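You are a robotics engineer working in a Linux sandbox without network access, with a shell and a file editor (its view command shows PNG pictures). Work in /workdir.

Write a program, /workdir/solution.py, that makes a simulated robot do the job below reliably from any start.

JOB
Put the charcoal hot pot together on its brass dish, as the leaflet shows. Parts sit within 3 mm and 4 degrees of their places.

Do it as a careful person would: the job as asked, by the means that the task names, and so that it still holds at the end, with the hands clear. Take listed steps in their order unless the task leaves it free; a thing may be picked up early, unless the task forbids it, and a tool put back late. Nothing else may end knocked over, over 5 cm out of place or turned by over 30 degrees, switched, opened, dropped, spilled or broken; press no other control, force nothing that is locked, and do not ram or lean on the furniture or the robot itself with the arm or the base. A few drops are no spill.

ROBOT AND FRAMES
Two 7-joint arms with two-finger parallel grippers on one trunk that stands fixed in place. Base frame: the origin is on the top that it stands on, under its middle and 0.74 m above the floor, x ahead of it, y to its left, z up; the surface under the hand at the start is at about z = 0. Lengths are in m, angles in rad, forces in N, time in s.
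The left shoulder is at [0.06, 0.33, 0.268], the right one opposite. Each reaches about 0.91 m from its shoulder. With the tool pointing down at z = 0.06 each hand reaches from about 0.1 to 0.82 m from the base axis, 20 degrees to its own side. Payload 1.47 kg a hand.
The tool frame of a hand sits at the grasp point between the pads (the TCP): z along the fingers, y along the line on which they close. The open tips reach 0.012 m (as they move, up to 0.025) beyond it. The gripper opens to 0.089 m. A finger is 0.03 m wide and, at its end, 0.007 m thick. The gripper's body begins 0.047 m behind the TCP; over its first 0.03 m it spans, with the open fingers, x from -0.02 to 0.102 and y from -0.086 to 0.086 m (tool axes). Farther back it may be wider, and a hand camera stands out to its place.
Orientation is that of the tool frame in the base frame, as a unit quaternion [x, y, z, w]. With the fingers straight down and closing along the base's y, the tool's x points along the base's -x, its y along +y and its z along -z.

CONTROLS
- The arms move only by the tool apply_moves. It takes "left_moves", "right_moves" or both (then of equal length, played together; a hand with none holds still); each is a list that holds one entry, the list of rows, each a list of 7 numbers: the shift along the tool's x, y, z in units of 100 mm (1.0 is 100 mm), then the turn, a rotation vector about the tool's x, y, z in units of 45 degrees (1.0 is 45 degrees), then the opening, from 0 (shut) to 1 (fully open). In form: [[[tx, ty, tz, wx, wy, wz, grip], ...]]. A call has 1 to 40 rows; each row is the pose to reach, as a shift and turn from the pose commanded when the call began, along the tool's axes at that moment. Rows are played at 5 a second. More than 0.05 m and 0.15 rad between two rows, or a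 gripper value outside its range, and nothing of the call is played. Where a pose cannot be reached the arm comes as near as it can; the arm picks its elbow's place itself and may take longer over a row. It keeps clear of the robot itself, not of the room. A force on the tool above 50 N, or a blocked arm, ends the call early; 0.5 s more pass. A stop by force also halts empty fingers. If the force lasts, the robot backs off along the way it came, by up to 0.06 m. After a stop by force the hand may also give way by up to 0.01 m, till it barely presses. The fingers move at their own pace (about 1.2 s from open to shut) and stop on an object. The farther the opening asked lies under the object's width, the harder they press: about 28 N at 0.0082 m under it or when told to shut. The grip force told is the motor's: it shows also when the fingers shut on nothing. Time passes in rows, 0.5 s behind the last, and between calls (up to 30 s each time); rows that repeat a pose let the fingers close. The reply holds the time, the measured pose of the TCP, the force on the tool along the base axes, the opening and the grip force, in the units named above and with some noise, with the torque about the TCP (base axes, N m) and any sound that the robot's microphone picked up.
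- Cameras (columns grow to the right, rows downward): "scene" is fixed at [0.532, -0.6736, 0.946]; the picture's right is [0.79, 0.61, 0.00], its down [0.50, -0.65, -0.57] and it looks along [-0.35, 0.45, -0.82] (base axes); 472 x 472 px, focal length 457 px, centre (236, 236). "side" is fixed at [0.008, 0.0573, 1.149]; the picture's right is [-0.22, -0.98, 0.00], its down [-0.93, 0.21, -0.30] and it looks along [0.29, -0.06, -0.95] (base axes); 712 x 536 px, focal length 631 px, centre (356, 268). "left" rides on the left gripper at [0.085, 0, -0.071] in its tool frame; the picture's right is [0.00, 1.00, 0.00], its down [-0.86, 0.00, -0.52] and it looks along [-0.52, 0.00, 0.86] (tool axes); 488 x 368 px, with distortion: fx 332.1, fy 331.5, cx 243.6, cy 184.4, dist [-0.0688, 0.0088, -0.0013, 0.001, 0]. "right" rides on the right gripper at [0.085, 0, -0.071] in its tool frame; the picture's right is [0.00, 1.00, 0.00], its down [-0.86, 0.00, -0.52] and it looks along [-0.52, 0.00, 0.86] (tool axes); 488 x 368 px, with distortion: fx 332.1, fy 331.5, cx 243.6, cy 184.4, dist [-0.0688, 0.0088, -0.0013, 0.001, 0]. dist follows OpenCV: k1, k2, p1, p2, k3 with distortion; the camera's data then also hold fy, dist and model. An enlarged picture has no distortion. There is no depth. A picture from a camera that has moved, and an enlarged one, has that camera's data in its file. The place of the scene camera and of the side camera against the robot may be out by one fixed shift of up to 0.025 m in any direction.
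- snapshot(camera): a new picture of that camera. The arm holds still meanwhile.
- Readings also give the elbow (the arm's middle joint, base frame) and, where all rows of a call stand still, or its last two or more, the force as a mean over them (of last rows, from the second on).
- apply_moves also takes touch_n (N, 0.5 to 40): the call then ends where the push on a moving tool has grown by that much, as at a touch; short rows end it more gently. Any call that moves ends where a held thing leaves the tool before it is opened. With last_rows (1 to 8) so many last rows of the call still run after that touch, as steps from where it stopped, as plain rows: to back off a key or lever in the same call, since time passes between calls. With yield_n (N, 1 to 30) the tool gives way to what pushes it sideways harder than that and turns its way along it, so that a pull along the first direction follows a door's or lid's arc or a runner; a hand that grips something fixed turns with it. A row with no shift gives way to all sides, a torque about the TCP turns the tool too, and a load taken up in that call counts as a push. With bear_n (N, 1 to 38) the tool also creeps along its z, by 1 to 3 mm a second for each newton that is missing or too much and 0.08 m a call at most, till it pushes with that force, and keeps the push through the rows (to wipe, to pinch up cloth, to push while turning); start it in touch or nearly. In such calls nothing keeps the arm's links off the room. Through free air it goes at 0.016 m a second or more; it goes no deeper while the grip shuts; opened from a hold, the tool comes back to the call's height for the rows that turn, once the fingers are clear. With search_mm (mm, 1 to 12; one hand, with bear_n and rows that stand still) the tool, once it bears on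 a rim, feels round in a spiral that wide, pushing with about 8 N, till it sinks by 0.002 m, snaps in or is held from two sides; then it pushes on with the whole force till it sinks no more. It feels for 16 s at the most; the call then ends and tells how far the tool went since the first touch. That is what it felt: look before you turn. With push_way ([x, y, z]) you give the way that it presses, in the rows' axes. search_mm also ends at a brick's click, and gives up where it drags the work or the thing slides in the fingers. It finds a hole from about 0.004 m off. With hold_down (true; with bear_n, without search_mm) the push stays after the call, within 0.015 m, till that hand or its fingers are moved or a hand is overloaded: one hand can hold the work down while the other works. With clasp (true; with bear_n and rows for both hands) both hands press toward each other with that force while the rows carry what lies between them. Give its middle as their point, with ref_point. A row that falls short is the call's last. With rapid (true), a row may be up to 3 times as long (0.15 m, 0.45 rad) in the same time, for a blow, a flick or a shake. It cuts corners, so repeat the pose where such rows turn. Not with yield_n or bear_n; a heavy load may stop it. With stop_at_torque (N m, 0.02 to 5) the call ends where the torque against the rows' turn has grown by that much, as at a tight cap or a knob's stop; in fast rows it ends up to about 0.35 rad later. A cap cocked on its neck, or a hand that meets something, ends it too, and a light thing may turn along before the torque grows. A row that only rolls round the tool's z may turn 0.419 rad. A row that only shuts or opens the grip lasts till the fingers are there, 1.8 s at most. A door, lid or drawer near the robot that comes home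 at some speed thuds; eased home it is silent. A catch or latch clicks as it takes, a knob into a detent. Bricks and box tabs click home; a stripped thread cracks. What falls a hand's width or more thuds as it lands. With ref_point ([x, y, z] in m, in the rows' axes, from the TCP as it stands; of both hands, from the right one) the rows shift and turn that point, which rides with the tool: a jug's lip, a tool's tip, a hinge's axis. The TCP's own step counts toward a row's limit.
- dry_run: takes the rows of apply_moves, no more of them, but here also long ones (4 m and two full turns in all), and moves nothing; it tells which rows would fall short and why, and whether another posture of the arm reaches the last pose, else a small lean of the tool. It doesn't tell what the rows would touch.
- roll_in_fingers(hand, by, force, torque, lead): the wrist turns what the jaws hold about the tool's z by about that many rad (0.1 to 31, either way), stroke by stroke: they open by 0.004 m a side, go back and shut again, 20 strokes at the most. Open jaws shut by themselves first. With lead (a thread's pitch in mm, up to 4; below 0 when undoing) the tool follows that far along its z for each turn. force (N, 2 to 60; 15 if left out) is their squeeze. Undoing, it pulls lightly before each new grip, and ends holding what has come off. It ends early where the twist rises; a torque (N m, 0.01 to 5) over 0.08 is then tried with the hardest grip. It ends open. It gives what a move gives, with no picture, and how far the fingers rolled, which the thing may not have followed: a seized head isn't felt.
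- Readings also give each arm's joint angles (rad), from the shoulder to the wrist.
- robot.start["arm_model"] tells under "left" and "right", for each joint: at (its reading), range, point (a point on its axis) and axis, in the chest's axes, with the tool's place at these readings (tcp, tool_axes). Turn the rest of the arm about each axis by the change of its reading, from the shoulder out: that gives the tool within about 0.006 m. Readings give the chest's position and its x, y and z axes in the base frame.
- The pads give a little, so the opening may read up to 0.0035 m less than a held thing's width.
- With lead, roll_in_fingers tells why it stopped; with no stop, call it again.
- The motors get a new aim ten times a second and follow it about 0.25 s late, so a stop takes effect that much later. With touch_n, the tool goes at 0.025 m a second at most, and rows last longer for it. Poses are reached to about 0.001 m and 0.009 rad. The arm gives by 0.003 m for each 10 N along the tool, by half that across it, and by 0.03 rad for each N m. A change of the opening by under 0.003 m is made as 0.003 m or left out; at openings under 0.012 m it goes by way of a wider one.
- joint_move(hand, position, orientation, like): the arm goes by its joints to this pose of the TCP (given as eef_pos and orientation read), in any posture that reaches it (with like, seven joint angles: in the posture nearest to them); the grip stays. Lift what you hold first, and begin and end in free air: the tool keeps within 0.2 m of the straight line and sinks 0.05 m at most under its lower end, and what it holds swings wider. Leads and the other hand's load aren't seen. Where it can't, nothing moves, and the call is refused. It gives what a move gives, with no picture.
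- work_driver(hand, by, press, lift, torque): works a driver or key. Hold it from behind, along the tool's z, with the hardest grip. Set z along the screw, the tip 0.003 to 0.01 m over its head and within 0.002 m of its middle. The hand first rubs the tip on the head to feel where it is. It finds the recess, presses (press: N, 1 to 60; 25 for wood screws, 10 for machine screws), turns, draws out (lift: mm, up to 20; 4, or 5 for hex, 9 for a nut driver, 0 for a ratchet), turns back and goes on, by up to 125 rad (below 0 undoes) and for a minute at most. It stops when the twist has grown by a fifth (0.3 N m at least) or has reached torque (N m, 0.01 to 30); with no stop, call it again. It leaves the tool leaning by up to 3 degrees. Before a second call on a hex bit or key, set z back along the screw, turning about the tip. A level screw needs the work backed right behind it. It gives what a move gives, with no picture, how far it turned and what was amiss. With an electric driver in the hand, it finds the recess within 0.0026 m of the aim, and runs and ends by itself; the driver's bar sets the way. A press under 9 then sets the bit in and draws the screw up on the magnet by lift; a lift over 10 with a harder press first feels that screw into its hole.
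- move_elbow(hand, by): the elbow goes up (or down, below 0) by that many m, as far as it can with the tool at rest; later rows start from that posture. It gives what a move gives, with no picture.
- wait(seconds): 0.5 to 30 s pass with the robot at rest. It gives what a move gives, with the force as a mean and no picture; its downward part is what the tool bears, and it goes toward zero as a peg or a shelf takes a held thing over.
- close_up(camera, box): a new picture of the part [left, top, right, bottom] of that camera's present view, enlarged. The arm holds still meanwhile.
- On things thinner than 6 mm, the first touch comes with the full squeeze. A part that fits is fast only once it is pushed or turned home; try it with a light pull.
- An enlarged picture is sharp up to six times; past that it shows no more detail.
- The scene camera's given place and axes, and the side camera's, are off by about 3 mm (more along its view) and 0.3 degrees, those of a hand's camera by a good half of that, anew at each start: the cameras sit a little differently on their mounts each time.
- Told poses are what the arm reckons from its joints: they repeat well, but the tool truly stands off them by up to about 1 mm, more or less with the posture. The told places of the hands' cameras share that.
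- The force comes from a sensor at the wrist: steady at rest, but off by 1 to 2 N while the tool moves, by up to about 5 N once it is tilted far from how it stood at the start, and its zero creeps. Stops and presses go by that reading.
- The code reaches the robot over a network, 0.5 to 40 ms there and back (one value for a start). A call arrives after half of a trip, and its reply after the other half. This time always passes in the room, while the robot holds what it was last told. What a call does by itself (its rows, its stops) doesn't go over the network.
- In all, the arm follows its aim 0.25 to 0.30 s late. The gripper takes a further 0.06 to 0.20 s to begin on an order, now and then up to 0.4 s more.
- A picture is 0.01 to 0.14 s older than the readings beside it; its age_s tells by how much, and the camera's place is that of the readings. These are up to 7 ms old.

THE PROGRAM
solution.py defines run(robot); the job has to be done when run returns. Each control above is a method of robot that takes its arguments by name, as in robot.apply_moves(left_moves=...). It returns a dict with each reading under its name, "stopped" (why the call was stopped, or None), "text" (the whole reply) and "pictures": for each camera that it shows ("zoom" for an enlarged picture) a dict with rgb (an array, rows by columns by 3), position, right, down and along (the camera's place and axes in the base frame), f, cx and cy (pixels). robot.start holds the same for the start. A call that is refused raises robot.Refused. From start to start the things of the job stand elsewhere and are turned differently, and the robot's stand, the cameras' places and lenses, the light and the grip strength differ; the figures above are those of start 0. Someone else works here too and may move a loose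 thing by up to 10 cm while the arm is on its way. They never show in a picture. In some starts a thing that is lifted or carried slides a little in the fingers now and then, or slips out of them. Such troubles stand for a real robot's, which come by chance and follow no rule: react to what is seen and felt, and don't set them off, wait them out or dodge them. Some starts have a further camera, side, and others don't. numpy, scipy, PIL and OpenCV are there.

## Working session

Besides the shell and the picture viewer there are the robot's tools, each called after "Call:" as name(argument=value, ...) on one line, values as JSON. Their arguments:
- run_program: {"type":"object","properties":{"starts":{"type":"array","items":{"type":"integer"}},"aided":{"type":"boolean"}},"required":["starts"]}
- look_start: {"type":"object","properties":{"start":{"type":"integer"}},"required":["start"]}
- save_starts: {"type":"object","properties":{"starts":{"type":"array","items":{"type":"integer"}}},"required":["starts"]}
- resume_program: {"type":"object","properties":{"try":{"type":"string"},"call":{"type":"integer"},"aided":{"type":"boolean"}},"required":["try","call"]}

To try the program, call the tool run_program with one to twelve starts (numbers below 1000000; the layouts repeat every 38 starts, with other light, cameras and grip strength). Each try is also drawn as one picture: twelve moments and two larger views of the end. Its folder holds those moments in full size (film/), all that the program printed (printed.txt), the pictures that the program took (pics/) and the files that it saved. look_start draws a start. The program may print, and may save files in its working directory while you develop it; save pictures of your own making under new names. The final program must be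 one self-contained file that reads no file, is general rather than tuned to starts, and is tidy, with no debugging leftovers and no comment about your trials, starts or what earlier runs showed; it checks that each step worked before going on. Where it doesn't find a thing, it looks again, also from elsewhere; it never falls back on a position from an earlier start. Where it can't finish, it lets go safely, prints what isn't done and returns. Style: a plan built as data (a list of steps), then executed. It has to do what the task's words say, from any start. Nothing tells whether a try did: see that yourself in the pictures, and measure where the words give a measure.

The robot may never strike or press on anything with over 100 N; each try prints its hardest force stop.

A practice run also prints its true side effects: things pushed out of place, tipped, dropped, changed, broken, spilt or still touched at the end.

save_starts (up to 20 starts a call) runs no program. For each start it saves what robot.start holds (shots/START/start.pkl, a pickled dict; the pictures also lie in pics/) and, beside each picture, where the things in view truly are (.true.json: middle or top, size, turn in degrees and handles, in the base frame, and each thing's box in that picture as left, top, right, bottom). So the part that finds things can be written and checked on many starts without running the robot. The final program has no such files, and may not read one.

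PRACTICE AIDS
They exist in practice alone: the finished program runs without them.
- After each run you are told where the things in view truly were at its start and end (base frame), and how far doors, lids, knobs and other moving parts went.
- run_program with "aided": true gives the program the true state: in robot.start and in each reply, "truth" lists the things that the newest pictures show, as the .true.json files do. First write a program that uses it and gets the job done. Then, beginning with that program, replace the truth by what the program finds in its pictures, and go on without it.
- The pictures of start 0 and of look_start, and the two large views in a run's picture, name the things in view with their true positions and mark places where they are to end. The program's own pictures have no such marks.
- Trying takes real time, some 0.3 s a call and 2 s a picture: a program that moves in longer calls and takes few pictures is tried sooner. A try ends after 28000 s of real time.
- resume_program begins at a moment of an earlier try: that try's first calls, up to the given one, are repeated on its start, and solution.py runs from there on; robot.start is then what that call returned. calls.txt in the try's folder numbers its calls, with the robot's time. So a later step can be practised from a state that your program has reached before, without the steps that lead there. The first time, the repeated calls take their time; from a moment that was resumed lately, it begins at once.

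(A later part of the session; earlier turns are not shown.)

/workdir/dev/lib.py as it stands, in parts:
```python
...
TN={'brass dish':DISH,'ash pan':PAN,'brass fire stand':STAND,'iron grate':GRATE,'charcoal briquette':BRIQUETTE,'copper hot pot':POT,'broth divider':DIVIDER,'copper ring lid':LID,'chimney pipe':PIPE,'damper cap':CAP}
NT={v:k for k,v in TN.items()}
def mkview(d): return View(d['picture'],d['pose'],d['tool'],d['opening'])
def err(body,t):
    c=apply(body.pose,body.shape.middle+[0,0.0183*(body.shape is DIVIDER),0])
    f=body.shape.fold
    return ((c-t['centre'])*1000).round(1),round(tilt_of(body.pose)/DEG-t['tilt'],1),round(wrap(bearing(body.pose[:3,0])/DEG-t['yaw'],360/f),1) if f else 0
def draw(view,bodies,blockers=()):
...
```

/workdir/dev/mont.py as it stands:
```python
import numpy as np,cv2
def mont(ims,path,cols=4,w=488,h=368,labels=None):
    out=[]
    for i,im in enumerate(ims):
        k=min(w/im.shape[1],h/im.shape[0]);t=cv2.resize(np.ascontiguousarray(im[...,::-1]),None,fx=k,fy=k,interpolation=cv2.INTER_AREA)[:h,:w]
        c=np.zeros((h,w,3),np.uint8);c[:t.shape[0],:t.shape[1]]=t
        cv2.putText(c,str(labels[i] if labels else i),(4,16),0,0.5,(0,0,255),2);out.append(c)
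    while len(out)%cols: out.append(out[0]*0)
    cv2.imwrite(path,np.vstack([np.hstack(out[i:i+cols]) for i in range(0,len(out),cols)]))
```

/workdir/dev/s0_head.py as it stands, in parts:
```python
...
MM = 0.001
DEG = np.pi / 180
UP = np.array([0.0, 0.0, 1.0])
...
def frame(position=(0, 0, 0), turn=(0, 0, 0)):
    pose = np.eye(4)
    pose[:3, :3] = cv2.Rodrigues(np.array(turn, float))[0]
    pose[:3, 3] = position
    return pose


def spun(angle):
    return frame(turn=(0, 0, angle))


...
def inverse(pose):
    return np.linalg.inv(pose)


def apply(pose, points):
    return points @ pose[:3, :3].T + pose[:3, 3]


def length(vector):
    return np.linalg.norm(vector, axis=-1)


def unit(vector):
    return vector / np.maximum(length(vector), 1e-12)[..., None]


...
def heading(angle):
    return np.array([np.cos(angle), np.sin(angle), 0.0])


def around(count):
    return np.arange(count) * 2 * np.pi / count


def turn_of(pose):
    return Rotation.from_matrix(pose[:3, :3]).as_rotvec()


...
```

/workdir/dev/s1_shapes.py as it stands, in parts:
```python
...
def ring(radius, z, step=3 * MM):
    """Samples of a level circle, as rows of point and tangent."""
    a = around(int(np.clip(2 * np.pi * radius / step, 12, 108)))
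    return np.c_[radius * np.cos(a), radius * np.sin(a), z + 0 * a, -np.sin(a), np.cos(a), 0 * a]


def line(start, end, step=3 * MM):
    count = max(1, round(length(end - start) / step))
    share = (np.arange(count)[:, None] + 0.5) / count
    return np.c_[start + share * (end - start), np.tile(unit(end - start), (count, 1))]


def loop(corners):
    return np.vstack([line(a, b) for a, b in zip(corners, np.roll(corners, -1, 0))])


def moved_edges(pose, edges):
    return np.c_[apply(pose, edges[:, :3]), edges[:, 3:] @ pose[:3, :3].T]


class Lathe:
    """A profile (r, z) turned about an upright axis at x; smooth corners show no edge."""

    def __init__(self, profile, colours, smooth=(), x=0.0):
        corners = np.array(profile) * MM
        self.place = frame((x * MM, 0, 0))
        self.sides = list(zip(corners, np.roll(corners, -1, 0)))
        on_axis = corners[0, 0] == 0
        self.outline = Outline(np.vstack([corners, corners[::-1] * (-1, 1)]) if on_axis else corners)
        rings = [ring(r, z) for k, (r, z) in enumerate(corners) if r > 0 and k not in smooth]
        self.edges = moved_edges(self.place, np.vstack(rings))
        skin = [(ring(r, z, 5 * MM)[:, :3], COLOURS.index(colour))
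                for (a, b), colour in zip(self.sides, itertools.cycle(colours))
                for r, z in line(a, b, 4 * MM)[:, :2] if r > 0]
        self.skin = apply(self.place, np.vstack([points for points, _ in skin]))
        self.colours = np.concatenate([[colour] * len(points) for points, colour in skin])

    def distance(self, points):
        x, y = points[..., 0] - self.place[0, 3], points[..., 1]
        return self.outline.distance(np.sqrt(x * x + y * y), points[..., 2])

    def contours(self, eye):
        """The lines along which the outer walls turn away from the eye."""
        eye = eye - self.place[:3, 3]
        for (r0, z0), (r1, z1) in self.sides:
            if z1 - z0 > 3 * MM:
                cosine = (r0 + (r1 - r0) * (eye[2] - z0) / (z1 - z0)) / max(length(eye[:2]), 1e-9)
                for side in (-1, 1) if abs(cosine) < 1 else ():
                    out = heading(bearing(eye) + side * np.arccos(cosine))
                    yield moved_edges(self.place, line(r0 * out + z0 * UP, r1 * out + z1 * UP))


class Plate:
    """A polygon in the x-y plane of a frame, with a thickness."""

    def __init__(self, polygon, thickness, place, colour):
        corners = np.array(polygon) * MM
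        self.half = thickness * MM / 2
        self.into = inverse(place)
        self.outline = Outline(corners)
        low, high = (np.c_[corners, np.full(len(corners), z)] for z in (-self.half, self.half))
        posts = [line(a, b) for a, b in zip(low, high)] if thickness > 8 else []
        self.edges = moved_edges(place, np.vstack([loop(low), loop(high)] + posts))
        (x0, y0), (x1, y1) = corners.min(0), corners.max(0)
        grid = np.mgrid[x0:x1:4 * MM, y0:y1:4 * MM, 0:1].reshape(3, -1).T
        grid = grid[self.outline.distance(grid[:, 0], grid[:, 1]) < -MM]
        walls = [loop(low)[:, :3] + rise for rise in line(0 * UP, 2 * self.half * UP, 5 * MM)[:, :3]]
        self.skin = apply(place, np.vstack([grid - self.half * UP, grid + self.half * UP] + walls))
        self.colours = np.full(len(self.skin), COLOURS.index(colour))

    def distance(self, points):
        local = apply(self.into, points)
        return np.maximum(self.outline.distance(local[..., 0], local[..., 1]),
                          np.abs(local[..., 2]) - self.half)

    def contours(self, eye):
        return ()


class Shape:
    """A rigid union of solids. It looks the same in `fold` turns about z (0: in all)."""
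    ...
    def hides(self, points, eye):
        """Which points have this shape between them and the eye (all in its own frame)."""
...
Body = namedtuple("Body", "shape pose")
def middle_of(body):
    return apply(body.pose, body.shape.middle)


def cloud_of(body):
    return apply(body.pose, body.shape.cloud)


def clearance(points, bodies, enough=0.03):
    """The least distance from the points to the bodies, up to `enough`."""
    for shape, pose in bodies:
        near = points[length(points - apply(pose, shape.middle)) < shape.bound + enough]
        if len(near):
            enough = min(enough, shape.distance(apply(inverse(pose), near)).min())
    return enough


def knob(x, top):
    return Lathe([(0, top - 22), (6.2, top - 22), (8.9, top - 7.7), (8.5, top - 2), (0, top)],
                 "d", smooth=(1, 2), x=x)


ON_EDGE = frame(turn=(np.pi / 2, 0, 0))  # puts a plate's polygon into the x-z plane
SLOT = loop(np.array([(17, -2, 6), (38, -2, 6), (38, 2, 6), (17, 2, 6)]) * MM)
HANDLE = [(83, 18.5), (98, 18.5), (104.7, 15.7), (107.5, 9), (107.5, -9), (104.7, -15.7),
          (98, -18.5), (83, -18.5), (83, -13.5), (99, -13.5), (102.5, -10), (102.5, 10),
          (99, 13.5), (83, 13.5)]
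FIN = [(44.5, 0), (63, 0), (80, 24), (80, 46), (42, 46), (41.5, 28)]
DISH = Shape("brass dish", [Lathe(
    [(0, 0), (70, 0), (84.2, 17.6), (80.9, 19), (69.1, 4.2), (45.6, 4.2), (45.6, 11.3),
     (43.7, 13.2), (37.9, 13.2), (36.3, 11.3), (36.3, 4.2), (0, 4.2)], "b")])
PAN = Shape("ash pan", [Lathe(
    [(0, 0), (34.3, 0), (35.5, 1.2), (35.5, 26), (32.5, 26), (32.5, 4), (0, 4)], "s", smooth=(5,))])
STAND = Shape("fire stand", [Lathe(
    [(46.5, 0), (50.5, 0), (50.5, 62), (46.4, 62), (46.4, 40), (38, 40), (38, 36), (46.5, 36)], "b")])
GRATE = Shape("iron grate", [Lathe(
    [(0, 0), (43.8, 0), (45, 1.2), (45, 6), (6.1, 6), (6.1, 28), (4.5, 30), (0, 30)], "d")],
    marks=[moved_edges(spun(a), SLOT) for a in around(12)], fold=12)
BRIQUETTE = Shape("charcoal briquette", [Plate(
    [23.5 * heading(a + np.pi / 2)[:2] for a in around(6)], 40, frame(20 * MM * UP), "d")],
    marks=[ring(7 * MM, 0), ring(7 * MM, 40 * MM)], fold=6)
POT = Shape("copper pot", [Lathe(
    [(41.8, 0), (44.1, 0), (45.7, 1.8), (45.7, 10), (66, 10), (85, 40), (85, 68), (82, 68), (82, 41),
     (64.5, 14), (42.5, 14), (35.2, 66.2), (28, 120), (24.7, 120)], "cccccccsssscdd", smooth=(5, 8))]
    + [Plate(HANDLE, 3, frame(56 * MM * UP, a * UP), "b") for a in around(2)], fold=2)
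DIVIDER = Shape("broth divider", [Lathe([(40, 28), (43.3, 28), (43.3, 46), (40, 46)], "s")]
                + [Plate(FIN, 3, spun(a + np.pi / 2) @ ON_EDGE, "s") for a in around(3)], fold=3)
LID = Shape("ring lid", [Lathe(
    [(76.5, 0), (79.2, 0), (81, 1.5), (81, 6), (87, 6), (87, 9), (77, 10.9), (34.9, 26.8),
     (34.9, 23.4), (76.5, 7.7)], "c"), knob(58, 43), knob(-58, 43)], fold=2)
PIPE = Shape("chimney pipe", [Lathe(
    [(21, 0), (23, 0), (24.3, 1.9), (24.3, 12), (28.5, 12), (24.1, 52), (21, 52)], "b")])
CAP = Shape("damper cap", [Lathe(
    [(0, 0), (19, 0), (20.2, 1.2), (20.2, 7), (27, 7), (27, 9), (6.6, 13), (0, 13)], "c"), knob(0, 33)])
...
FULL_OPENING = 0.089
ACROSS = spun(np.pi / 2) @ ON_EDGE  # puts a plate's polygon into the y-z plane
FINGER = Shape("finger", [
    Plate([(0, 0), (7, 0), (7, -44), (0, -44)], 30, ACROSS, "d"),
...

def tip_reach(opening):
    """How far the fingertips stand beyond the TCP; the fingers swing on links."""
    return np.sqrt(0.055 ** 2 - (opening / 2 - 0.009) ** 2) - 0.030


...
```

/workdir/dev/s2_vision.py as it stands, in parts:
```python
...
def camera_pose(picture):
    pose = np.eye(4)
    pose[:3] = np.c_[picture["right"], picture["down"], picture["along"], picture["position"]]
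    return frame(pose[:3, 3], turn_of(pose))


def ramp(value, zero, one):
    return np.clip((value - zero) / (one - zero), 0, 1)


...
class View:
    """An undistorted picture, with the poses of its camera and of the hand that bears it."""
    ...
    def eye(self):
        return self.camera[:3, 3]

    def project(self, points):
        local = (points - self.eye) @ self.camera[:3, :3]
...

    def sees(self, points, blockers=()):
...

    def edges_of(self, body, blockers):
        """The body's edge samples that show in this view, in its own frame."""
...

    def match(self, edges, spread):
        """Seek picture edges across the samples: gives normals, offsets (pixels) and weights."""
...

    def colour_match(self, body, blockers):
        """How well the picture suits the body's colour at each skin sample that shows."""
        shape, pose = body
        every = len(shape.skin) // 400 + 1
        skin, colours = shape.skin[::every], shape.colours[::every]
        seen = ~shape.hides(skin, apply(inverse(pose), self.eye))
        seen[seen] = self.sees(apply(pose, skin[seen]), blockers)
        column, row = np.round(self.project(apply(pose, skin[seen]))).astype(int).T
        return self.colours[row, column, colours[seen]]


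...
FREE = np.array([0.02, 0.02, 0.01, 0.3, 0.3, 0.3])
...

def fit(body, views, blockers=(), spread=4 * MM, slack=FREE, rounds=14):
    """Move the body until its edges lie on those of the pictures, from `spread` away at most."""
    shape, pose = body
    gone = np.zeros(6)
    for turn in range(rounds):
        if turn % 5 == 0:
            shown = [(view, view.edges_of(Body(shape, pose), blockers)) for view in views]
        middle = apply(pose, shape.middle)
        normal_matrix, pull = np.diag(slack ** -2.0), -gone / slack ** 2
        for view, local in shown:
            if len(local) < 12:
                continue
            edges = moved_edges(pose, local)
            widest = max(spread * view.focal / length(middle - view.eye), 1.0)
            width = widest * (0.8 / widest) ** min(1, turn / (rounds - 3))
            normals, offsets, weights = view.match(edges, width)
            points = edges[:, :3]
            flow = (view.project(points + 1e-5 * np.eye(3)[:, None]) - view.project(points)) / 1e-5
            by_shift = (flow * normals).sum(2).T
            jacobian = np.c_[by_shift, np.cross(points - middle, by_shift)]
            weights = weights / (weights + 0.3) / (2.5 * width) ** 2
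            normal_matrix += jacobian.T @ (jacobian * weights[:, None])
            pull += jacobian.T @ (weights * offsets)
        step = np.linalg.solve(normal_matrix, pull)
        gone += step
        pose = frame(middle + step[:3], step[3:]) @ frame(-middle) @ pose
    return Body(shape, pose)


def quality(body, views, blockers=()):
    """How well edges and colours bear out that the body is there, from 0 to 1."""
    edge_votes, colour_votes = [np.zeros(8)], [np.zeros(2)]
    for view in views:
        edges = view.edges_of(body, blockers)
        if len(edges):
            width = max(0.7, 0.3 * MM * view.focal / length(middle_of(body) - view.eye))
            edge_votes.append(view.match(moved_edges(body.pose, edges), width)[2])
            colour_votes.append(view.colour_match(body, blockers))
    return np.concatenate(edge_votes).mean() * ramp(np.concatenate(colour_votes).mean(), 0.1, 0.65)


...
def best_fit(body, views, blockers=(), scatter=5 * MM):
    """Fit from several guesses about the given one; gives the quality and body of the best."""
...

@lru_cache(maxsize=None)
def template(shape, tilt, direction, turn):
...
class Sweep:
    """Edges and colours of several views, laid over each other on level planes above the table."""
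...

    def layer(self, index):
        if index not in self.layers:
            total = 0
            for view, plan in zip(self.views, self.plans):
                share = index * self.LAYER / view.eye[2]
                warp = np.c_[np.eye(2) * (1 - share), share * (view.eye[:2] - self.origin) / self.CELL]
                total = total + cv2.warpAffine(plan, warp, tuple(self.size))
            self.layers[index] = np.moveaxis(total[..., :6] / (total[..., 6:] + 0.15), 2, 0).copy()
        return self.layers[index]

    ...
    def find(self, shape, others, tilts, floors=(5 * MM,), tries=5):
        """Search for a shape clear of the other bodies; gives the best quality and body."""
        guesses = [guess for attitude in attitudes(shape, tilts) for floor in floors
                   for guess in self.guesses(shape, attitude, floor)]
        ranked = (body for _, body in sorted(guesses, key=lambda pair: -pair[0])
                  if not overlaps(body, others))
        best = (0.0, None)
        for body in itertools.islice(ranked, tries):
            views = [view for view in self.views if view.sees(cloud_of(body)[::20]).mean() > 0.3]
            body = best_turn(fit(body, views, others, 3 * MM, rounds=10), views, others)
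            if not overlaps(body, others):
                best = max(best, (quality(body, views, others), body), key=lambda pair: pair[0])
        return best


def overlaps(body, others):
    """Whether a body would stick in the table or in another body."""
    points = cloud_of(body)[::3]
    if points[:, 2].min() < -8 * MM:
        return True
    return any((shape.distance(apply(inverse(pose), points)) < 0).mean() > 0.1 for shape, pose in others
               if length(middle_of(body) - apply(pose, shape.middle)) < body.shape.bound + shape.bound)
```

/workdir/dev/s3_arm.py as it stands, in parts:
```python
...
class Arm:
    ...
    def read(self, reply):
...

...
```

```bash
cd /workdir/dev; python - <<'E'
s=open('s1_shapes.py').read()
def rep(a,b):
    global s
    assert s.count(a)==1,(s.count(a),a)
    s=s.replace(a,b)
rep('''    """A profile (r, z) turned about an upright axis at x; smooth corners show no edge."""

    def __init__(self, profile, colours, smooth=(), x=0.0):
        corners = np.array(profile) * MM
        self.place = frame((x * MM, 0, 0))
''','''    """A profile (r, z) turned about the z axis; smooth corners show no edge."""

    def __init__(self, profile, colours, smooth=()):
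        corners = np.array(profile) * MM
''')
rep('''        rings = [ring(r, z) for k, (r, z) in enumerate(corners) if r > 0 and k not in smooth]
        self.edges = moved_edges(self.place, np.vstack(rings))
''','''        self.edges = np.vstack([ring(r, z) for k, (r, z) in enumerate(corners) if r and k not in smooth])
''')
rep("apply(self.place, np.vstack([points for points, _ in skin]))","np.vstack([points for points, _ in skin])")
rep("x, y = points[..., 0] - self.place[0, 3], points[..., 1]","x, y = points[..., 0], points[..., 1]")
rep("        eye = eye - self.place[:3, 3]\n","")
rep("yield moved_edges(self.place, line(r0 * out + z0 * UP, r1 * out + z1 * UP))","yield line(r0 * out + z0 * UP, r1 * out + z1 * UP)")
rep('''    """A polygon in the x-y plane of a frame, with a thickness."""

    def __init__(self, polygon, thickness, place, colour):''','''    """A polygon in the x-y plane, with a thickness."""

    def __init__(self, polygon, thickness, colour):''')
rep("        self.into = inverse(place)\n","")
rep("moved_edges(place, np.vstack([loop(low), loop(high)] + posts))","np.vstack([loop(low), loop(high)] + posts)")
rep("apply(place, np.vstack([grid - self.half * UP, grid + self.half * UP] + walls))","np.vstack([grid - self.half * UP, grid + self.half * UP] + walls)")
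rep('''        local = apply(self.into, points)
        return np.maximum(self.outline.distance(local[..., 0], local[..., 1]),
                          np.abs(local[..., 2]) - self.half)

    def contours(self, eye):
        return ()
''','''        return np.maximum(self.outline.distance(points[..., 0], points[..., 1]),
                          np.abs(points[..., 2]) - self.half)

    def contours(self, eye):
        return ()


class Moved:
    """A solid at a pose."""

    def __init__(self, solid, pose):
        self.solid, self.pose, self.into = solid, pose, inverse(pose)
        self.edges, self.skin = moved_edges(pose, solid.edges), apply(pose, solid.skin)
        self.colours = solid.colours

    def distance(self, points):
        return self.solid.distance(apply(self.into, points))

    def contours(self, eye):
        return [moved_edges(self.pose, edges) for edges in self.solid.contours(apply(self.into, eye))]
''')
rep('''    return Lathe([(0, top - 22), (6.2, top - 22), (8.9, top - 7.7), (8.5, top - 2), (0, top)],
                 "d", smooth=(1, 2), x=x)
''','''    profile = [(0, -22), (6.2, -22), (8.9, -7.7), (8.5, -2), (0, 0)]
    return Moved(Lathe(profile, "d", smooth=(1, 2)), frame((x * MM, 0, top * MM)))


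def window(radius):
    sill = [radius * heading(angle * DEG) for angle in (-112.5, -101, -90, -79, -67.5)]
    return loop(np.vstack([sill + 12 * UP, sill[::-1] + 28 * UP]) * MM)
''')
rep('''(38, 40), (38, 36), (46.5, 36)], "b")])''','''(38, 40), (38, 36), (46.5, 36)], "b")],
    marks=[window(50.5), window(46.5)], fold=1)''')
rep('''[Plate(
    [23.5 * heading(a + np.pi / 2)[:2] for a in around(6)], 40, frame(20 * MM * UP), "d")]''','''[Moved(
    Plate([23.5 * heading(a + np.pi / 2)[:2] for a in around(6)], 40, "d"), frame(20 * MM * UP))]''')
rep('Plate(HANDLE, 3, frame(56 * MM * UP, a * UP), "b")','Moved(Plate(HANDLE, 3, "b"), frame(56 * MM * UP, a * UP))')
rep('Plate(FIN, 3, spun(a + np.pi / 2) @ ON_EDGE, "s")','Moved(Plate(FIN, 3, "s"), spun(a) @ ACROSS)')
rep("ACROSS = spun(np.pi / 2) @ ON_EDGE  # puts a plate's polygon into the y-z plane\n","")
rep("ON_EDGE = frame(turn=(np.pi / 2, 0, 0))  # puts a plate's polygon into the x-z plane\n","ON_EDGE = frame(turn=(np.pi / 2, 0, 0))  # puts a plate's polygon into the x-z plane\nACROSS = spun(np.pi / 2) @ ON_EDGE  # and into the y-z plane\n")
a=s.index('FINGER = Shape(');b=s.index('def tip_reach')
s=s[:a]+'''FINGER = Shape("finger", [Moved(Plate(polygon, width, "d"), ACROSS) for polygon, width in (
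    ([(0, 0), (7, 0), (7, -44), (0, -44)], 30),
    ([(7, -9), (13.5, -9), (13.5, -44), (7, -44)], 17),
    ([(3, -44), (17, -44), (21, -52), (10, -66), (0, -66)], 27),
    ([(21, -52), (41, -72), (41, -84), (10, -84), (10, -66)], 18))])
PALM = Shape("palm", [Moved(Plate(polygon, width, "s"), ON_EDGE) for polygon, width in (
    ([(-20, -44), (20, -44), (28, -62), (38, -130), (45, -150), (45, -230), (-45, -230),
      (-45, -150), (-38, -130), (-28, -62)], 100),
    ([(-54, -76), (-30, -76), (-30, -130), (-54, -130)], 34),
    ([(30, -108), (70, -80), (66, -70), (90, -56), (108, -90), (84, -106), (30, -128)], 28))])


'''+s[b:]
open('s1_shapes.py','w').write(s)
E
cat >> lib.py <<'E'
def oldview(d,key='zoom',w=0.089):
    tool=np.eye(4);tool[:3,:3]=d['R'];tool[:3,3]=d['p']
    return View(d[key],camera_pose(d[key]),tool,d.get('w',w))
def tbody(t):
    s=TN[t['name']];pose=frame(t['centre'],(0,0,t['yaw']*DEG))@frame(-s.middle-[0,0.0183*(s is DIVIDER),0])
    return Body(s,pose)
def tr(d,name=None):
    T=d['truth'];name=name or d['name']
    if isinstance(T,dict): return T if T.get('name')==name else T.get(name)
    return next((t for t in T if t['name']==name),None)
E
cat > v2.py <<'E'
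from lib import *
ims=[]
for f in ('005_start4','006_start21'):
    D=pickle.load(open(f'../runs/{f}/data.pkl','rb'))
    print([(i,d['name'][-5:],d.get('tag'),d['hand'][0]) for i,d in enumerate(D) if f[2]=='6'])
    for d in D:
        if 'stand' in d['name']:
            v=oldview(d);q,b=best_fit(tbody(tr(d)),[v]);print(q,err(b,tr(d)))
            ims.append(draw(v,[b]))
mont(ims,'/tmp/a.png')
E
python v2.py
```

```text
[]
0.7451891930566297 (array([-2. , -0.3, -0.8]), np.float64(-0.3), np.float64(8.4))
0.6927651369436792 (array([ 0.1, -0.4,  0.3]), np.float64(-0.2), np.float64(0.3))
0.3415614816620929 (array([ 0.4,  1.3, -0. ]), np.float64(-0.2), np.float64(-0.9))
0.7435688926496207 (array([ 0.2,  1.3, -0.9]), np.float64(-0.2), np.float64(-1.2))
[(0, 'ipper', 0.089, 'r'), (1, 'ipper', 0.02, 'r'), (2, 'ipper', 0.089, 'r'), (3, 'ipper', 0.06, 'r'), (4, 'ipper', 0.02, 'r'), (5, 'h pan', 'side', 'r'), (6, 'h pan', 'own', 'l'), (7, 'h pan', 'side', 'r'), (8, 'h pan', 'under', 'r'), (9, 'stand', 'side', 'r'), (10, 'stand', 'own', 'l'), (11, 'stand', 'side', 'r'), (12, 'stand', 'under', 'r'), (13, 'uette', 'side', 'r'), (14, 'uette', 'own', 'l'), (15, 'uette', 'side', 'r'), (16, 'uette', 'under', 'r'), (17, 't pot', 'side', 'r'), (18, 't pot', 'own', 'l'), (19, 't pot', 'side', 'r'), (20, 't pot', 'under', 'r'), (21, ' pipe', 'side', 'r'), (22, ' pipe', 'own', 'l'), (23, ' pipe', 'side', 'r'), (24, ' pipe', 'under', 'r'), (25, 'vider', 'side', 'l'), (26, 'vider', 'own', 'r'), (27, 'vider', 'side', 'l'), (28, 'vider', 'under', 'l'), (29, 'g lid', 'side', 'l'), (30, 'g lid', 'own', 'r'), (31, 'g lid', 'side', 'l'), (32, 'g lid', 'under', 'l'), (33, 'r cap', 'side', 'l'), (34, 'r cap', 'own', 'r'), (35, 'r cap', 'side', 'l'), (36, 'r cap', 'under', 'l')]
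0.5383761680045992 (array([-1.2, -0.7, -0.4]), np.float64(-0.1), np.float64(-0.2))
0.32287264693060297 (array([0.1, 0.9, 0.3]), np.float64(-0.3), np.float64(2.0))
0.4582518368881847 (array([-0.9, -1.9, -1. ]), np.float64(0.6), np.float64(0.4))
0.5090704008791047 (array([-1.9, -0.8, -1.1]), np.float64(-0.3), np.float64(0.5))
```

View /tmp/a.png

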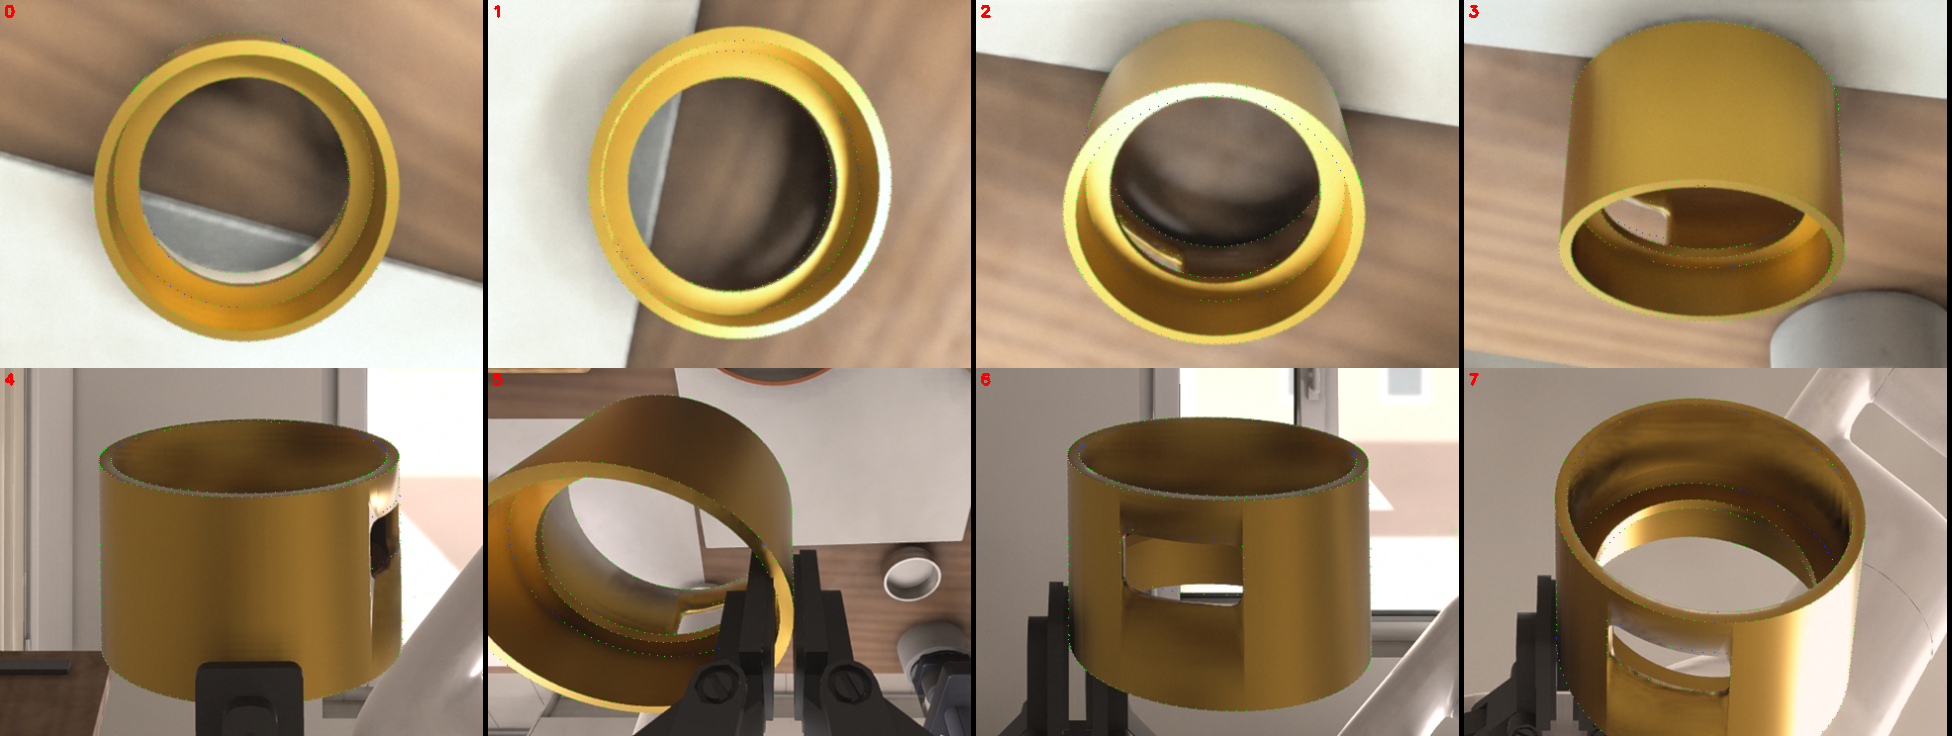

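```bash
cd /workdir/dev; cat > ed.py <<'E'
class Ed:
    def __init__(s,f): s.f='/workdir/dev/'+f;s.s=open(s.f).read()
    def __enter__(s): return s
    def __exit__(s,t,*a):
        if t is None: open(s.f,'w').write(s.s)
    def __call__(s,a,b):
        assert s.s.count(a)==1,(s.s.count(a),a)
        s.s=s.s.replace(a,b)
    def cut(s,a,b,new):
        i=s.s.index(a);j=s.s.index(b,i) if b else len(s.s)
        s.s=s.s[:i]+new+s.s[j:]
E
python - <<'E'
from ed import Ed
with Ed('s2_vision.py') as e:
    e('''    def colour_match(self''','''    def pull(self, edges, middle, width):
        """Normal equations for the shift and turn (about `middle`) that the edges ask for."""
        normals, offsets, weights = self.match(edges, width)
        points = edges[:, :3]
        flow = (self.project(points + 1e-5 * np.eye(3)[:, None]) - self.project(points)) / 1e-5
        by_shift = (flow * normals).sum(2).T
        jacobian = np.c_[by_shift, np.cross(points - middle, by_shift)]
        weighted = jacobian.T * weights / (weights + 0.3)
        return weighted @ jacobian, weighted @ offsets

    def scale(self, point):
        """Pixels to the metre at that point."""
        return self.focal / length(point - self.eye)

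    def colour_match(self''')
    e.cut('def fit(body','@lru_cache','''def fit(body, views, blockers=(), spread=4 * MM, slack=FREE, rounds=14):
    """Move the body until its edges lie on those of the pictures, from `spread` away at most."""
    gone = np.zeros(6)
    for turn in range(rounds):
        if turn % 5 == 0:
            shown = [(view, view.edges_of(body, blockers)) for view in views]
        middle = middle_of(body)
        firmness, pull = np.diag(slack ** -2.0), -gone / slack ** 2
        for view, edges in shown:
            if len(edges) >= 12:
                widest = max(spread * view.scale(middle), 1.0)
                width = widest * (0.8 / widest) ** min(1, turn / (rounds - 3))
                matrix, vector = view.pull(moved_edges(body.pose, edges), middle, width)
                firmness += matrix / (2.5 * width) ** 2
                pull += vector / (2.5 * width) ** 2
        step = np.linalg.solve(firmness, pull)
        gone += step
        body = nudged(body, step)
    return body


def doubt(body, view, blockers, slack):
    """The covariance of a pose that was fitted to this view alone."""
    firmness = np.diag(slack ** -2.0)
    edges = view.edges_of(body, blockers)
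    if len(edges) >= 12:
        matrix, _ = view.pull(moved_edges(body.pose, edges), middle_of(body), 1.0)
        firmness += matrix / (len(edges) + 50) / (0.1 * MM * view.scale(middle_of(body))) ** 2
    return inverse(firmness)


def votes(body, views, blockers=()):
    edge_votes, colour_votes = [np.zeros(8)], [np.zeros(2)]
    for view in views:
        edges = view.edges_of(body, blockers)
        if len(edges):
            width = max(0.7, 0.3 * MM * view.scale(middle_of(body)))
            edge_votes.append(view.match(moved_edges(body.pose, edges), width)[2])
            colour_votes.append(view.colour_match(body, blockers))
    return np.concatenate(edge_votes).mean(), np.concatenate(colour_votes).mean()


def quality(body, views, blockers=()):
    """How well edges and colours bear out that the body is there, from 0 to 1."""
    edge, colour = votes(body, views, blockers)
    return edge * ramp(colour, 0.05, 0.4)


def best_of(bodies, views, blockers):
    """The quality and the body that suits the views best."""
    rated = [(quality(body, views, blockers), body) for body in bodies]
    return max(rated, key=lambda pair: pair[0], default=(0.0, None))


def best_turn(body, views, blockers=(), slack=FREE):
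    """The body, turned about its axis so that its window, handles, knobs or fins match."""
    shape, pose = body
    if not shape.fold:
        return body
    turns = np.arange(0, 2 * np.pi / shape.fold, 4 * DEG)
    telling = shape.edges[np.abs(np.cross(unit(shape.edges[:, :3] * (1, 1, 0)), shape.edges[:, 3:])[:, 2]) < 0.9999]
    edges = np.vstack([moved_edges(spun(turn), telling[::len(telling) // 150 + 1]) for turn in turns])
    scores = np.zeros(len(edges))
    for view in views:
        seen = view.sees(apply(pose, edges[:, :3]), [body, *blockers])
        if seen.any():
            width = max(1.0, 1.2 * MM * view.scale(middle_of(body)))
            scores[seen] += view.match(moved_edges(pose, edges[seen]), width)[2] - 0.2
    scores = scores.reshape(len(turns), -1).sum(1)
    peaks = np.flatnonzero((scores >= np.roll(scores, 1)) & (scores >= np.roll(scores, -1)))
    rivals = [fit(Body(shape, pose @ spun(turns[k])), views, blockers, 2 * MM, slack, rounds=7)
              for k in sorted(peaks, key=lambda k: -scores[k])[:3]]
    return best_of(rivals, views, blockers)[1]


def best_fit(body, views, blockers=(), slack=FREE):
    """Fit from several guesses about the given one; gives the quality and body of the best."""
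    steps = [sign * size * np.eye(6)[axis] for sign in (-1, 1)
             for axis, size in ((0, 5 * MM), (1, 5 * MM), (3, 0.15), (4, 0.15)) if slack[axis] > size]
    fits = [fit(body, views, blockers, 1.2 * MM, slack, rounds=10)]
    fits += [fit(nudged(body, step), views, blockers, 3 * MM, slack) for step in [np.zeros(6)] + steps]
    return best_of(fits, views, blockers)


''')
    e('''    def layer(self, index):''','''    def erase(self, body):
        """Take a body that has been found out of the views."""
        points = cloud_of(body)
        for view, plan in zip(self.views, self.plans):
            shadow = view.eye + (points - view.eye) * view.eye[2] / (view.eye[2] - points[:, 2:])
            cells = np.round((shadow[:, :2] - self.origin) / self.CELL).astype(np.int32)
            mask = cv2.fillConvexPoly(np.zeros(plan.shape[:2], np.uint8), cv2.convexHull(cells), 1)
            plan[mask > 0] = 0
        self.layers = {}

    def layer(self, index):''')
    e.cut('''        best = (0.0, None)''','def overlaps','''        best = (0.0, None)
        for body in itertools.islice(ranked, tries):
            views = [view for view in self.views if view.sees(cloud_of(body)[::20]).mean() > 0.3]
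            body = best_turn(fit(body, views, others, 3 * MM, rounds=10), views, others)
            if not overlaps(body, others):
                best = max(best, best_of([body], views, others), key=lambda pair: pair[0])
        return best


''')
with Ed('s1_shapes.py') as e:
    e('''def clearance(points''','''def nudged(body, step):
    """The body, shifted and turned about its middle by a step of six numbers."""
    middle = middle_of(body)
    return Body(body.shape, frame(middle + step[:3], step[3:]) @ frame(-middle) @ body.pose)


def step_between(body, other):
    return np.r_[middle_of(other) - middle_of(body), turn_of(other.pose @ inverse(body.pose))]


def clearance(points''')
E
cat > lib_patch.py <<'E'
E
python - <<'E'
s=open('/workdir/dev/lib.py').read()
s=s.replace("""    c=apply(body.pose,body.shape.middle+[0,0.0183*(body.shape is DIVIDER),0])
""","""    c=min((apply(body.pose@spun(a),body.shape.middle+[0,0.0183*(body.shape is DIVIDER),0]) for a in around(3)),key=lambda c:length(c-t['centre']))
""")
open('/workdir/dev/lib.py','w').write(s)
E
rm lib_patch.py
cat > test_survey.py <<'E'
from lib import *
Q={s:[] for s in NT}
for f in sorted(glob.glob('../runs/00[78]*/survey.pkl')):
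    V,T=pickle.load(open(f,'rb'));t0=time.time()
    V=[mkview(v) for v in V];sw=Sweep(V,(0.06,-0.78),(0.6,0.72));t1=time.time()
    found=[];out=[]
    for s in (DISH,POT,LID,STAND,GRATE,CAP,BRIQUETTE,PIPE,PAN,DIVIDER):
        q,b=sw.find(s,found,(0,),tries=3)
        if q<0.5 or s is PIPE:
            q2,b2=sw.find(s,found,(22,65,90),tries=4);out.append(f'[{s.name} {q:.2f} {q2:.2f}]')
            if q2>q:q,b=q2,b2
        if b is None: out.append(s.name+' NONE');continue
        e=err(b,T[NT[s]]);Q[s].append('%d/%d'%tuple(100*np.array(votes(b,V,found))))
        found.append(b);sw.erase(b)
        if length(e[0])>6 or abs(e[1])>4 or abs(e[2])>5: out.append(f'{s.name} {q:.2f} {e[0]} {e[1]} {e[2]}')
    print(f.split('/')[2],f'{t1-t0:.1f} {time.time()-t1:.1f}',out)
for s in Q: print(s.name,*Q[s])
E
python test_survey.py
```

```text
007_start6 2.1 9.6 ['damper cap 0.55 [ 3.4 -3.9 -3.8] -14.5 0', '[chimney pipe 0.30 0.62]', '[ash pan 0.49 0.44]']
008_start1 2.0 9.5 ['[chimney pipe 0.28 0.20]']
008_start14 1.9 9.2 ['[chimney pipe 0.15 0.13]']
008_start18 1.7 8.8 ['ring lid 0.61 [-3.4 -0.9 -5.3] 0.6 -0.2', 'fire stand 0.76 [-2.1 -0.1 -0.4] 0.4 -41.6', '[chimney pipe 0.33 0.52]']
008_start2 1.8 12.0 ['[fire stand 0.45 0.36]', '[chimney pipe 0.18 0.16]', '[ash pan 0.47 0.47]', 'ash pan 0.47 [4.4 0.  6.1] -1.1 0']
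008_start20 1.9 11.1 ['[chimney pipe 0.54 0.38]', '[broth divider 0.46 0.38]', 'broth divider 0.46 [-1.2  0.8  2.5] -6.3 -4.5']
008_start23 1.7 9.0 ['charcoal briquette 0.54 [-1.1 -1.8 -1.4] -5.0 1.5', '[chimney pipe 0.37 0.27]']
008_start24 1.7 10.1 ['[chimney pipe 0.28 0.21]']
008_start3 1.8 9.9 ['iron grate 0.52 [ 1.5 -0.7 -3.5] -5.5 1.4', '[chimney pipe 0.35 0.28]']
008_start5 1.7 12.2 ['[fire stand 0.49 0.24]', '[chimney pipe 0.10 0.08]']
008_start7 1.8 10.0 ['fire stand 0.69 [-1.5  0.6 -3.1] 0.1 -107.8', '[chimney pipe 0.17 0.16]', '[ash pan 0.42 0.50]', 'ash pan 0.50 [ 66.2 266.8  10.8] 73.0 0']
008_start8 1.8 12.1 ['fire stand 0.58 [0.4 0.7 0. ] 0.6 12.1', '[chimney pipe 0.24 0.20]', '[broth divider 0.43 0.38]', 'broth divider 0.43 [ 6.3  1.2 -1.8] -2.9 1.9']
brass dish 62/95 65/93 66/89 57/97 50/70 65/90 60/95 58/95 61/96 64/92 60/94 56/97
ash pan 48/96 71/99 63/92 65/92 47/93 65/90 58/82 63/88 57/95 74/75 47/97 55/86
fire stand 76/39 77/32 70/31 75/50 46/48 79/43 67/49 79/37 58/55 71/28 72/38 57/48
iron grate 80/98 76/97 82/99 68/97 69/99 71/97 73/99 71/98 50/99 82/98 69/98 77/98
charcoal briquette 65/86 81/92 74/99 71/91 50/91 72/96 54/98 72/95 71/98 70/92 75/97 59/98
copper pot 76/73 78/72 67/64 69/65 65/65 69/71 74/67 72/62 67/63 75/50 74/65 56/54
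broth divider 72/93 71/96 74/91 57/89 60/96 41/92 74/87 68/91 66/95 78/95 69/97 43/87
ring lid 66/81 67/64 74/42 61/81 66/74 68/81 64/85 69/81 71/77 70/86 65/60 72/74
chimney pipe 61/50 80/17 65/12 51/64 43/19 63/34 66/24 63/20 63/24 73/9 62/14 49/21
damper cap 54/51 60/46 73/35 62/43 67/41 76/46 71/59 74/51 74/59 65/62 74/42 78/54
```

```bash
cd /workdir/dev; cat > v3.py <<'E'
from lib import *
ims=[];lab=[]
for st in ('008_start5','008_start7','008_start2'):
    V,T=pickle.load(open(f'../runs/{st}/survey.pkl','rb'));V=[mkview(v) for v in V]
    for s in (PIPE,STAND):
        b=tbody(T[NT[s]]);n=0
        for v in V:
            if v.sees(cloud_of(b)[::20]).mean()>0.9 and n<2:
                n+=1
                x,y=v.project(middle_of(b)).astype(int);r=50
                sl=np.s_[max(0,y-r):y+r,max(0,x-r):x+r]
                ims.append(cv2.resize(v.rgb[sl],(240,240),interpolation=cv2.INTER_NEAREST));ims.append(cv2.resize((v.colours[sl][...,:3]*255).astype(np.uint8),(240,240),interpolation=cv2.INTER_NEAREST))
                px=np.round(v.project(apply(b.pose,s.skin[~s.hides(s.skin,apply(inverse(b.pose),v.eye))]))).astype(int).clip(0,v.size-1)
                c=v.rgb[px[:,1],px[:,0]]+6.
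                print(st,s.name,np.percentile(np.log(c[:,0]/c[:,1]),[10,50,90]).round(2),np.percentile(np.log(c[:,1]/c[:,2]),[10,50,90]).round(2))
mont(ims,'/tmp/a.png',8,240,240)
E
python v3.py
```

```text
008_start5 chimney pipe [0.17 0.23 0.28] [0.18 0.52 0.64]
008_start5 chimney pipe [0.07 0.14 0.25] [0.06 0.18 0.49]
008_start5 fire stand [0.08 0.22 0.39] [0.08 0.46 0.87]
008_start5 fire stand [0.07 0.22 0.39] [0.09 0.51 0.83]
008_start7 chimney pipe [0.07 0.18 0.23] [0.13 0.41 0.54]
008_start7 chimney pipe [0.05 0.1  0.2 ] [0.08 0.18 0.47]
008_start7 fire stand [0.11 0.23 0.38] [0.16 0.55 0.96]
008_start7 fire stand [0.09 0.22 0.38] [0.2  0.54 0.88]
008_start2 chimney pipe [0.09 0.22 0.31] [0.16 0.41 0.6 ]
008_start2 chimney pipe [0.07 0.22 0.4 ] [0.11 0.56 0.76]
008_start2 fire stand [0.18 0.23 0.4 ] [0.26 0.67 0.88]
008_start2 fire stand [0.18 0.24 0.4 ] [0.26 0.68 0.87]
```

View /tmp/a.png

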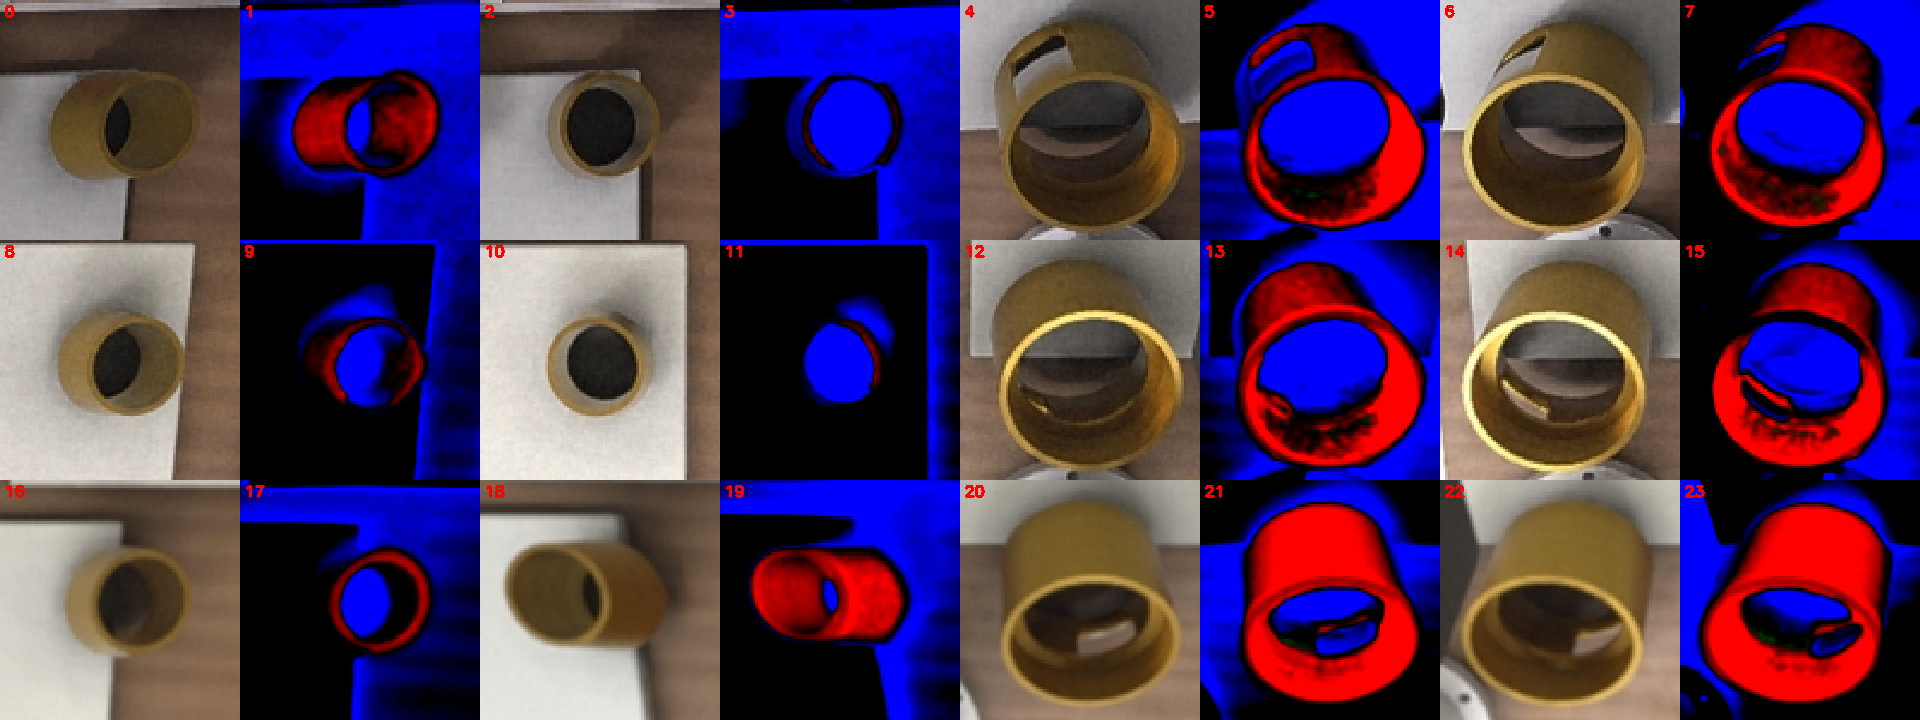

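```bash
cd /workdir/dev; cat > v3.py <<'E'
from lib import *
for f in sorted(glob.glob('../runs/00[78]*/survey.pkl')):
    V,T=pickle.load(open(f,'rb'));V=[mkview(v) for v in V]
    for h,vs in (('L',V[:4]),('R',V[4:])):
        out=[]
        for s in (DISH,PIPE,LID,CAP,PAN,DIVIDER,'board','wood'):
            C=[];W=[]
            for v in vs:
                if s=='board':
                    t=T['white board' if h=='L' else 'cream board'];pts=np.array(t['centre'])+np.random.uniform(-.1,.1,(200,3))*(1,1,0);w=np.ones(200)
                elif s=='wood':
                    pts=np.array(T['brass dish']['centre'])+(-0.14,0,0)+np.random.uniform(-.04,.04,(200,3))*(1,1,0);w=np.ones(200)
                else:
                    b=tbody(T[NT[s]]);eye=apply(inverse(b.pose),v.eye);sk=s.skin[~s.hides(s.skin,eye)]
                    w=np.clip(s.distance(sk+0.002*unit(eye-sk))/0.002,0,1)**2;pts=apply(b.pose,sk)
                ok=v.sees(pts);px=np.round(v.project(pts[ok])).astype(int)
                C.append(v.rgb[px[:,1],px[:,0]]+6.);W.append(w[ok])
            c=np.vstack(C);w=np.concatenate(W)
            if w.sum()<10: out.append('    -     ');continue
            c=c[np.random.choice(len(c),500,p=w/w.sum())]
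            out.append('%3d %3d|  '%(100*np.median(np.log(c[:,0]/c[:,1])),100*np.median(np.log(c[:,1]/c[:,2]))))
        print(f.split('/')[2][-2:],h,*out)
E
echo "     dish       pipe       lid        cap        pan       divider     board      wood"; python v3.py
```

```text
     dish       pipe       lid        cap        pan       divider     board      wood
t6 L  25  78|    25  72|       -          -        0   0|       -        1   3|    23  22|  
t6 R  28  80|    28  70|    58  48|    47  36|     6   5|    11  18|     9  16|    24  20|  
t1 L  22  79|    22  57|    53  47|    48  41|     2   5|       -        0   3|    20  19|  
t1 R  21  76|       -       52  45|    47  40|       -        4  10|     3  12|    18  17|  
14 L  19  75|    16  48|       -          -       -1   1|       -        0   2|    17  17|  
14 R  16  73|    14  50|    46  41|    41  35|    -4  -1|     0   9|    -1   9|    12  11|  
18 L  28  87|    28  83|       -          -        5  11|       -        5  12|    33  36|  
18 R  25  83|    26  75|    54  51|    50  48|     1   7|    11  23|    10  25|    28  30|  
t2 L  23  81|    22  60|       -          -        3   7|       -        1   4|       -     
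t2 R  18  73|    23  59|    52  47|    45  38|     1   4|     6  16|     3  14|    17  15|  
20 L  27  87|    24  67|       -          -        7  13|       -        4   8|    26  27|  
20 R  25  84|    22  63|    56  52|    43  39|     7  12|    10  22|     7  19|    22  23|  
23 L  34  90|    32  67|       -          -       11  11|       -       12  11|    31  30|  
23 R  28  83|    28  61|    59  51|    56  47|     6   6|    12  22|    11  20|    26  23|  
24 L  28  82|    24  56|       -       57  48|     7  10|       -        5   6|    25  23|  
24 R  25  81|    24  63|    55  48|    50  41|     7  10|     9  19|     7  16|    21  18|  
t3 L  28  88|    25  63|       -          -        5   9|       -        6  11|    26  29|  
t3 R  26  81|    24  61|    55  49|    54  44|     3   6|     9  18|     7  17|    21  18|  
t5 L  26  76|    22  45|       -       54  39|     5   4|       -        2   0|    24  19|  
t5 R  27  76|    40  70|    57  46|    56  42|     6   4|    10  15|     9  14|    25  19|  
t7 L  25  80|    21  49|       -          -        4   7|       -        2   4|    23  21|  
t7 R  20  78|    18  58|    50  45|    48  41|       -        2  11|     2  13|    15  15|  
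t8 L  33  88|    27  56|       -          -       11  14|       -       10  11|    30  29|  
t8 R  25  83|    24  65|    56  51|    53  47|    20  24|    11  22|     8  20|    21  22|  
```

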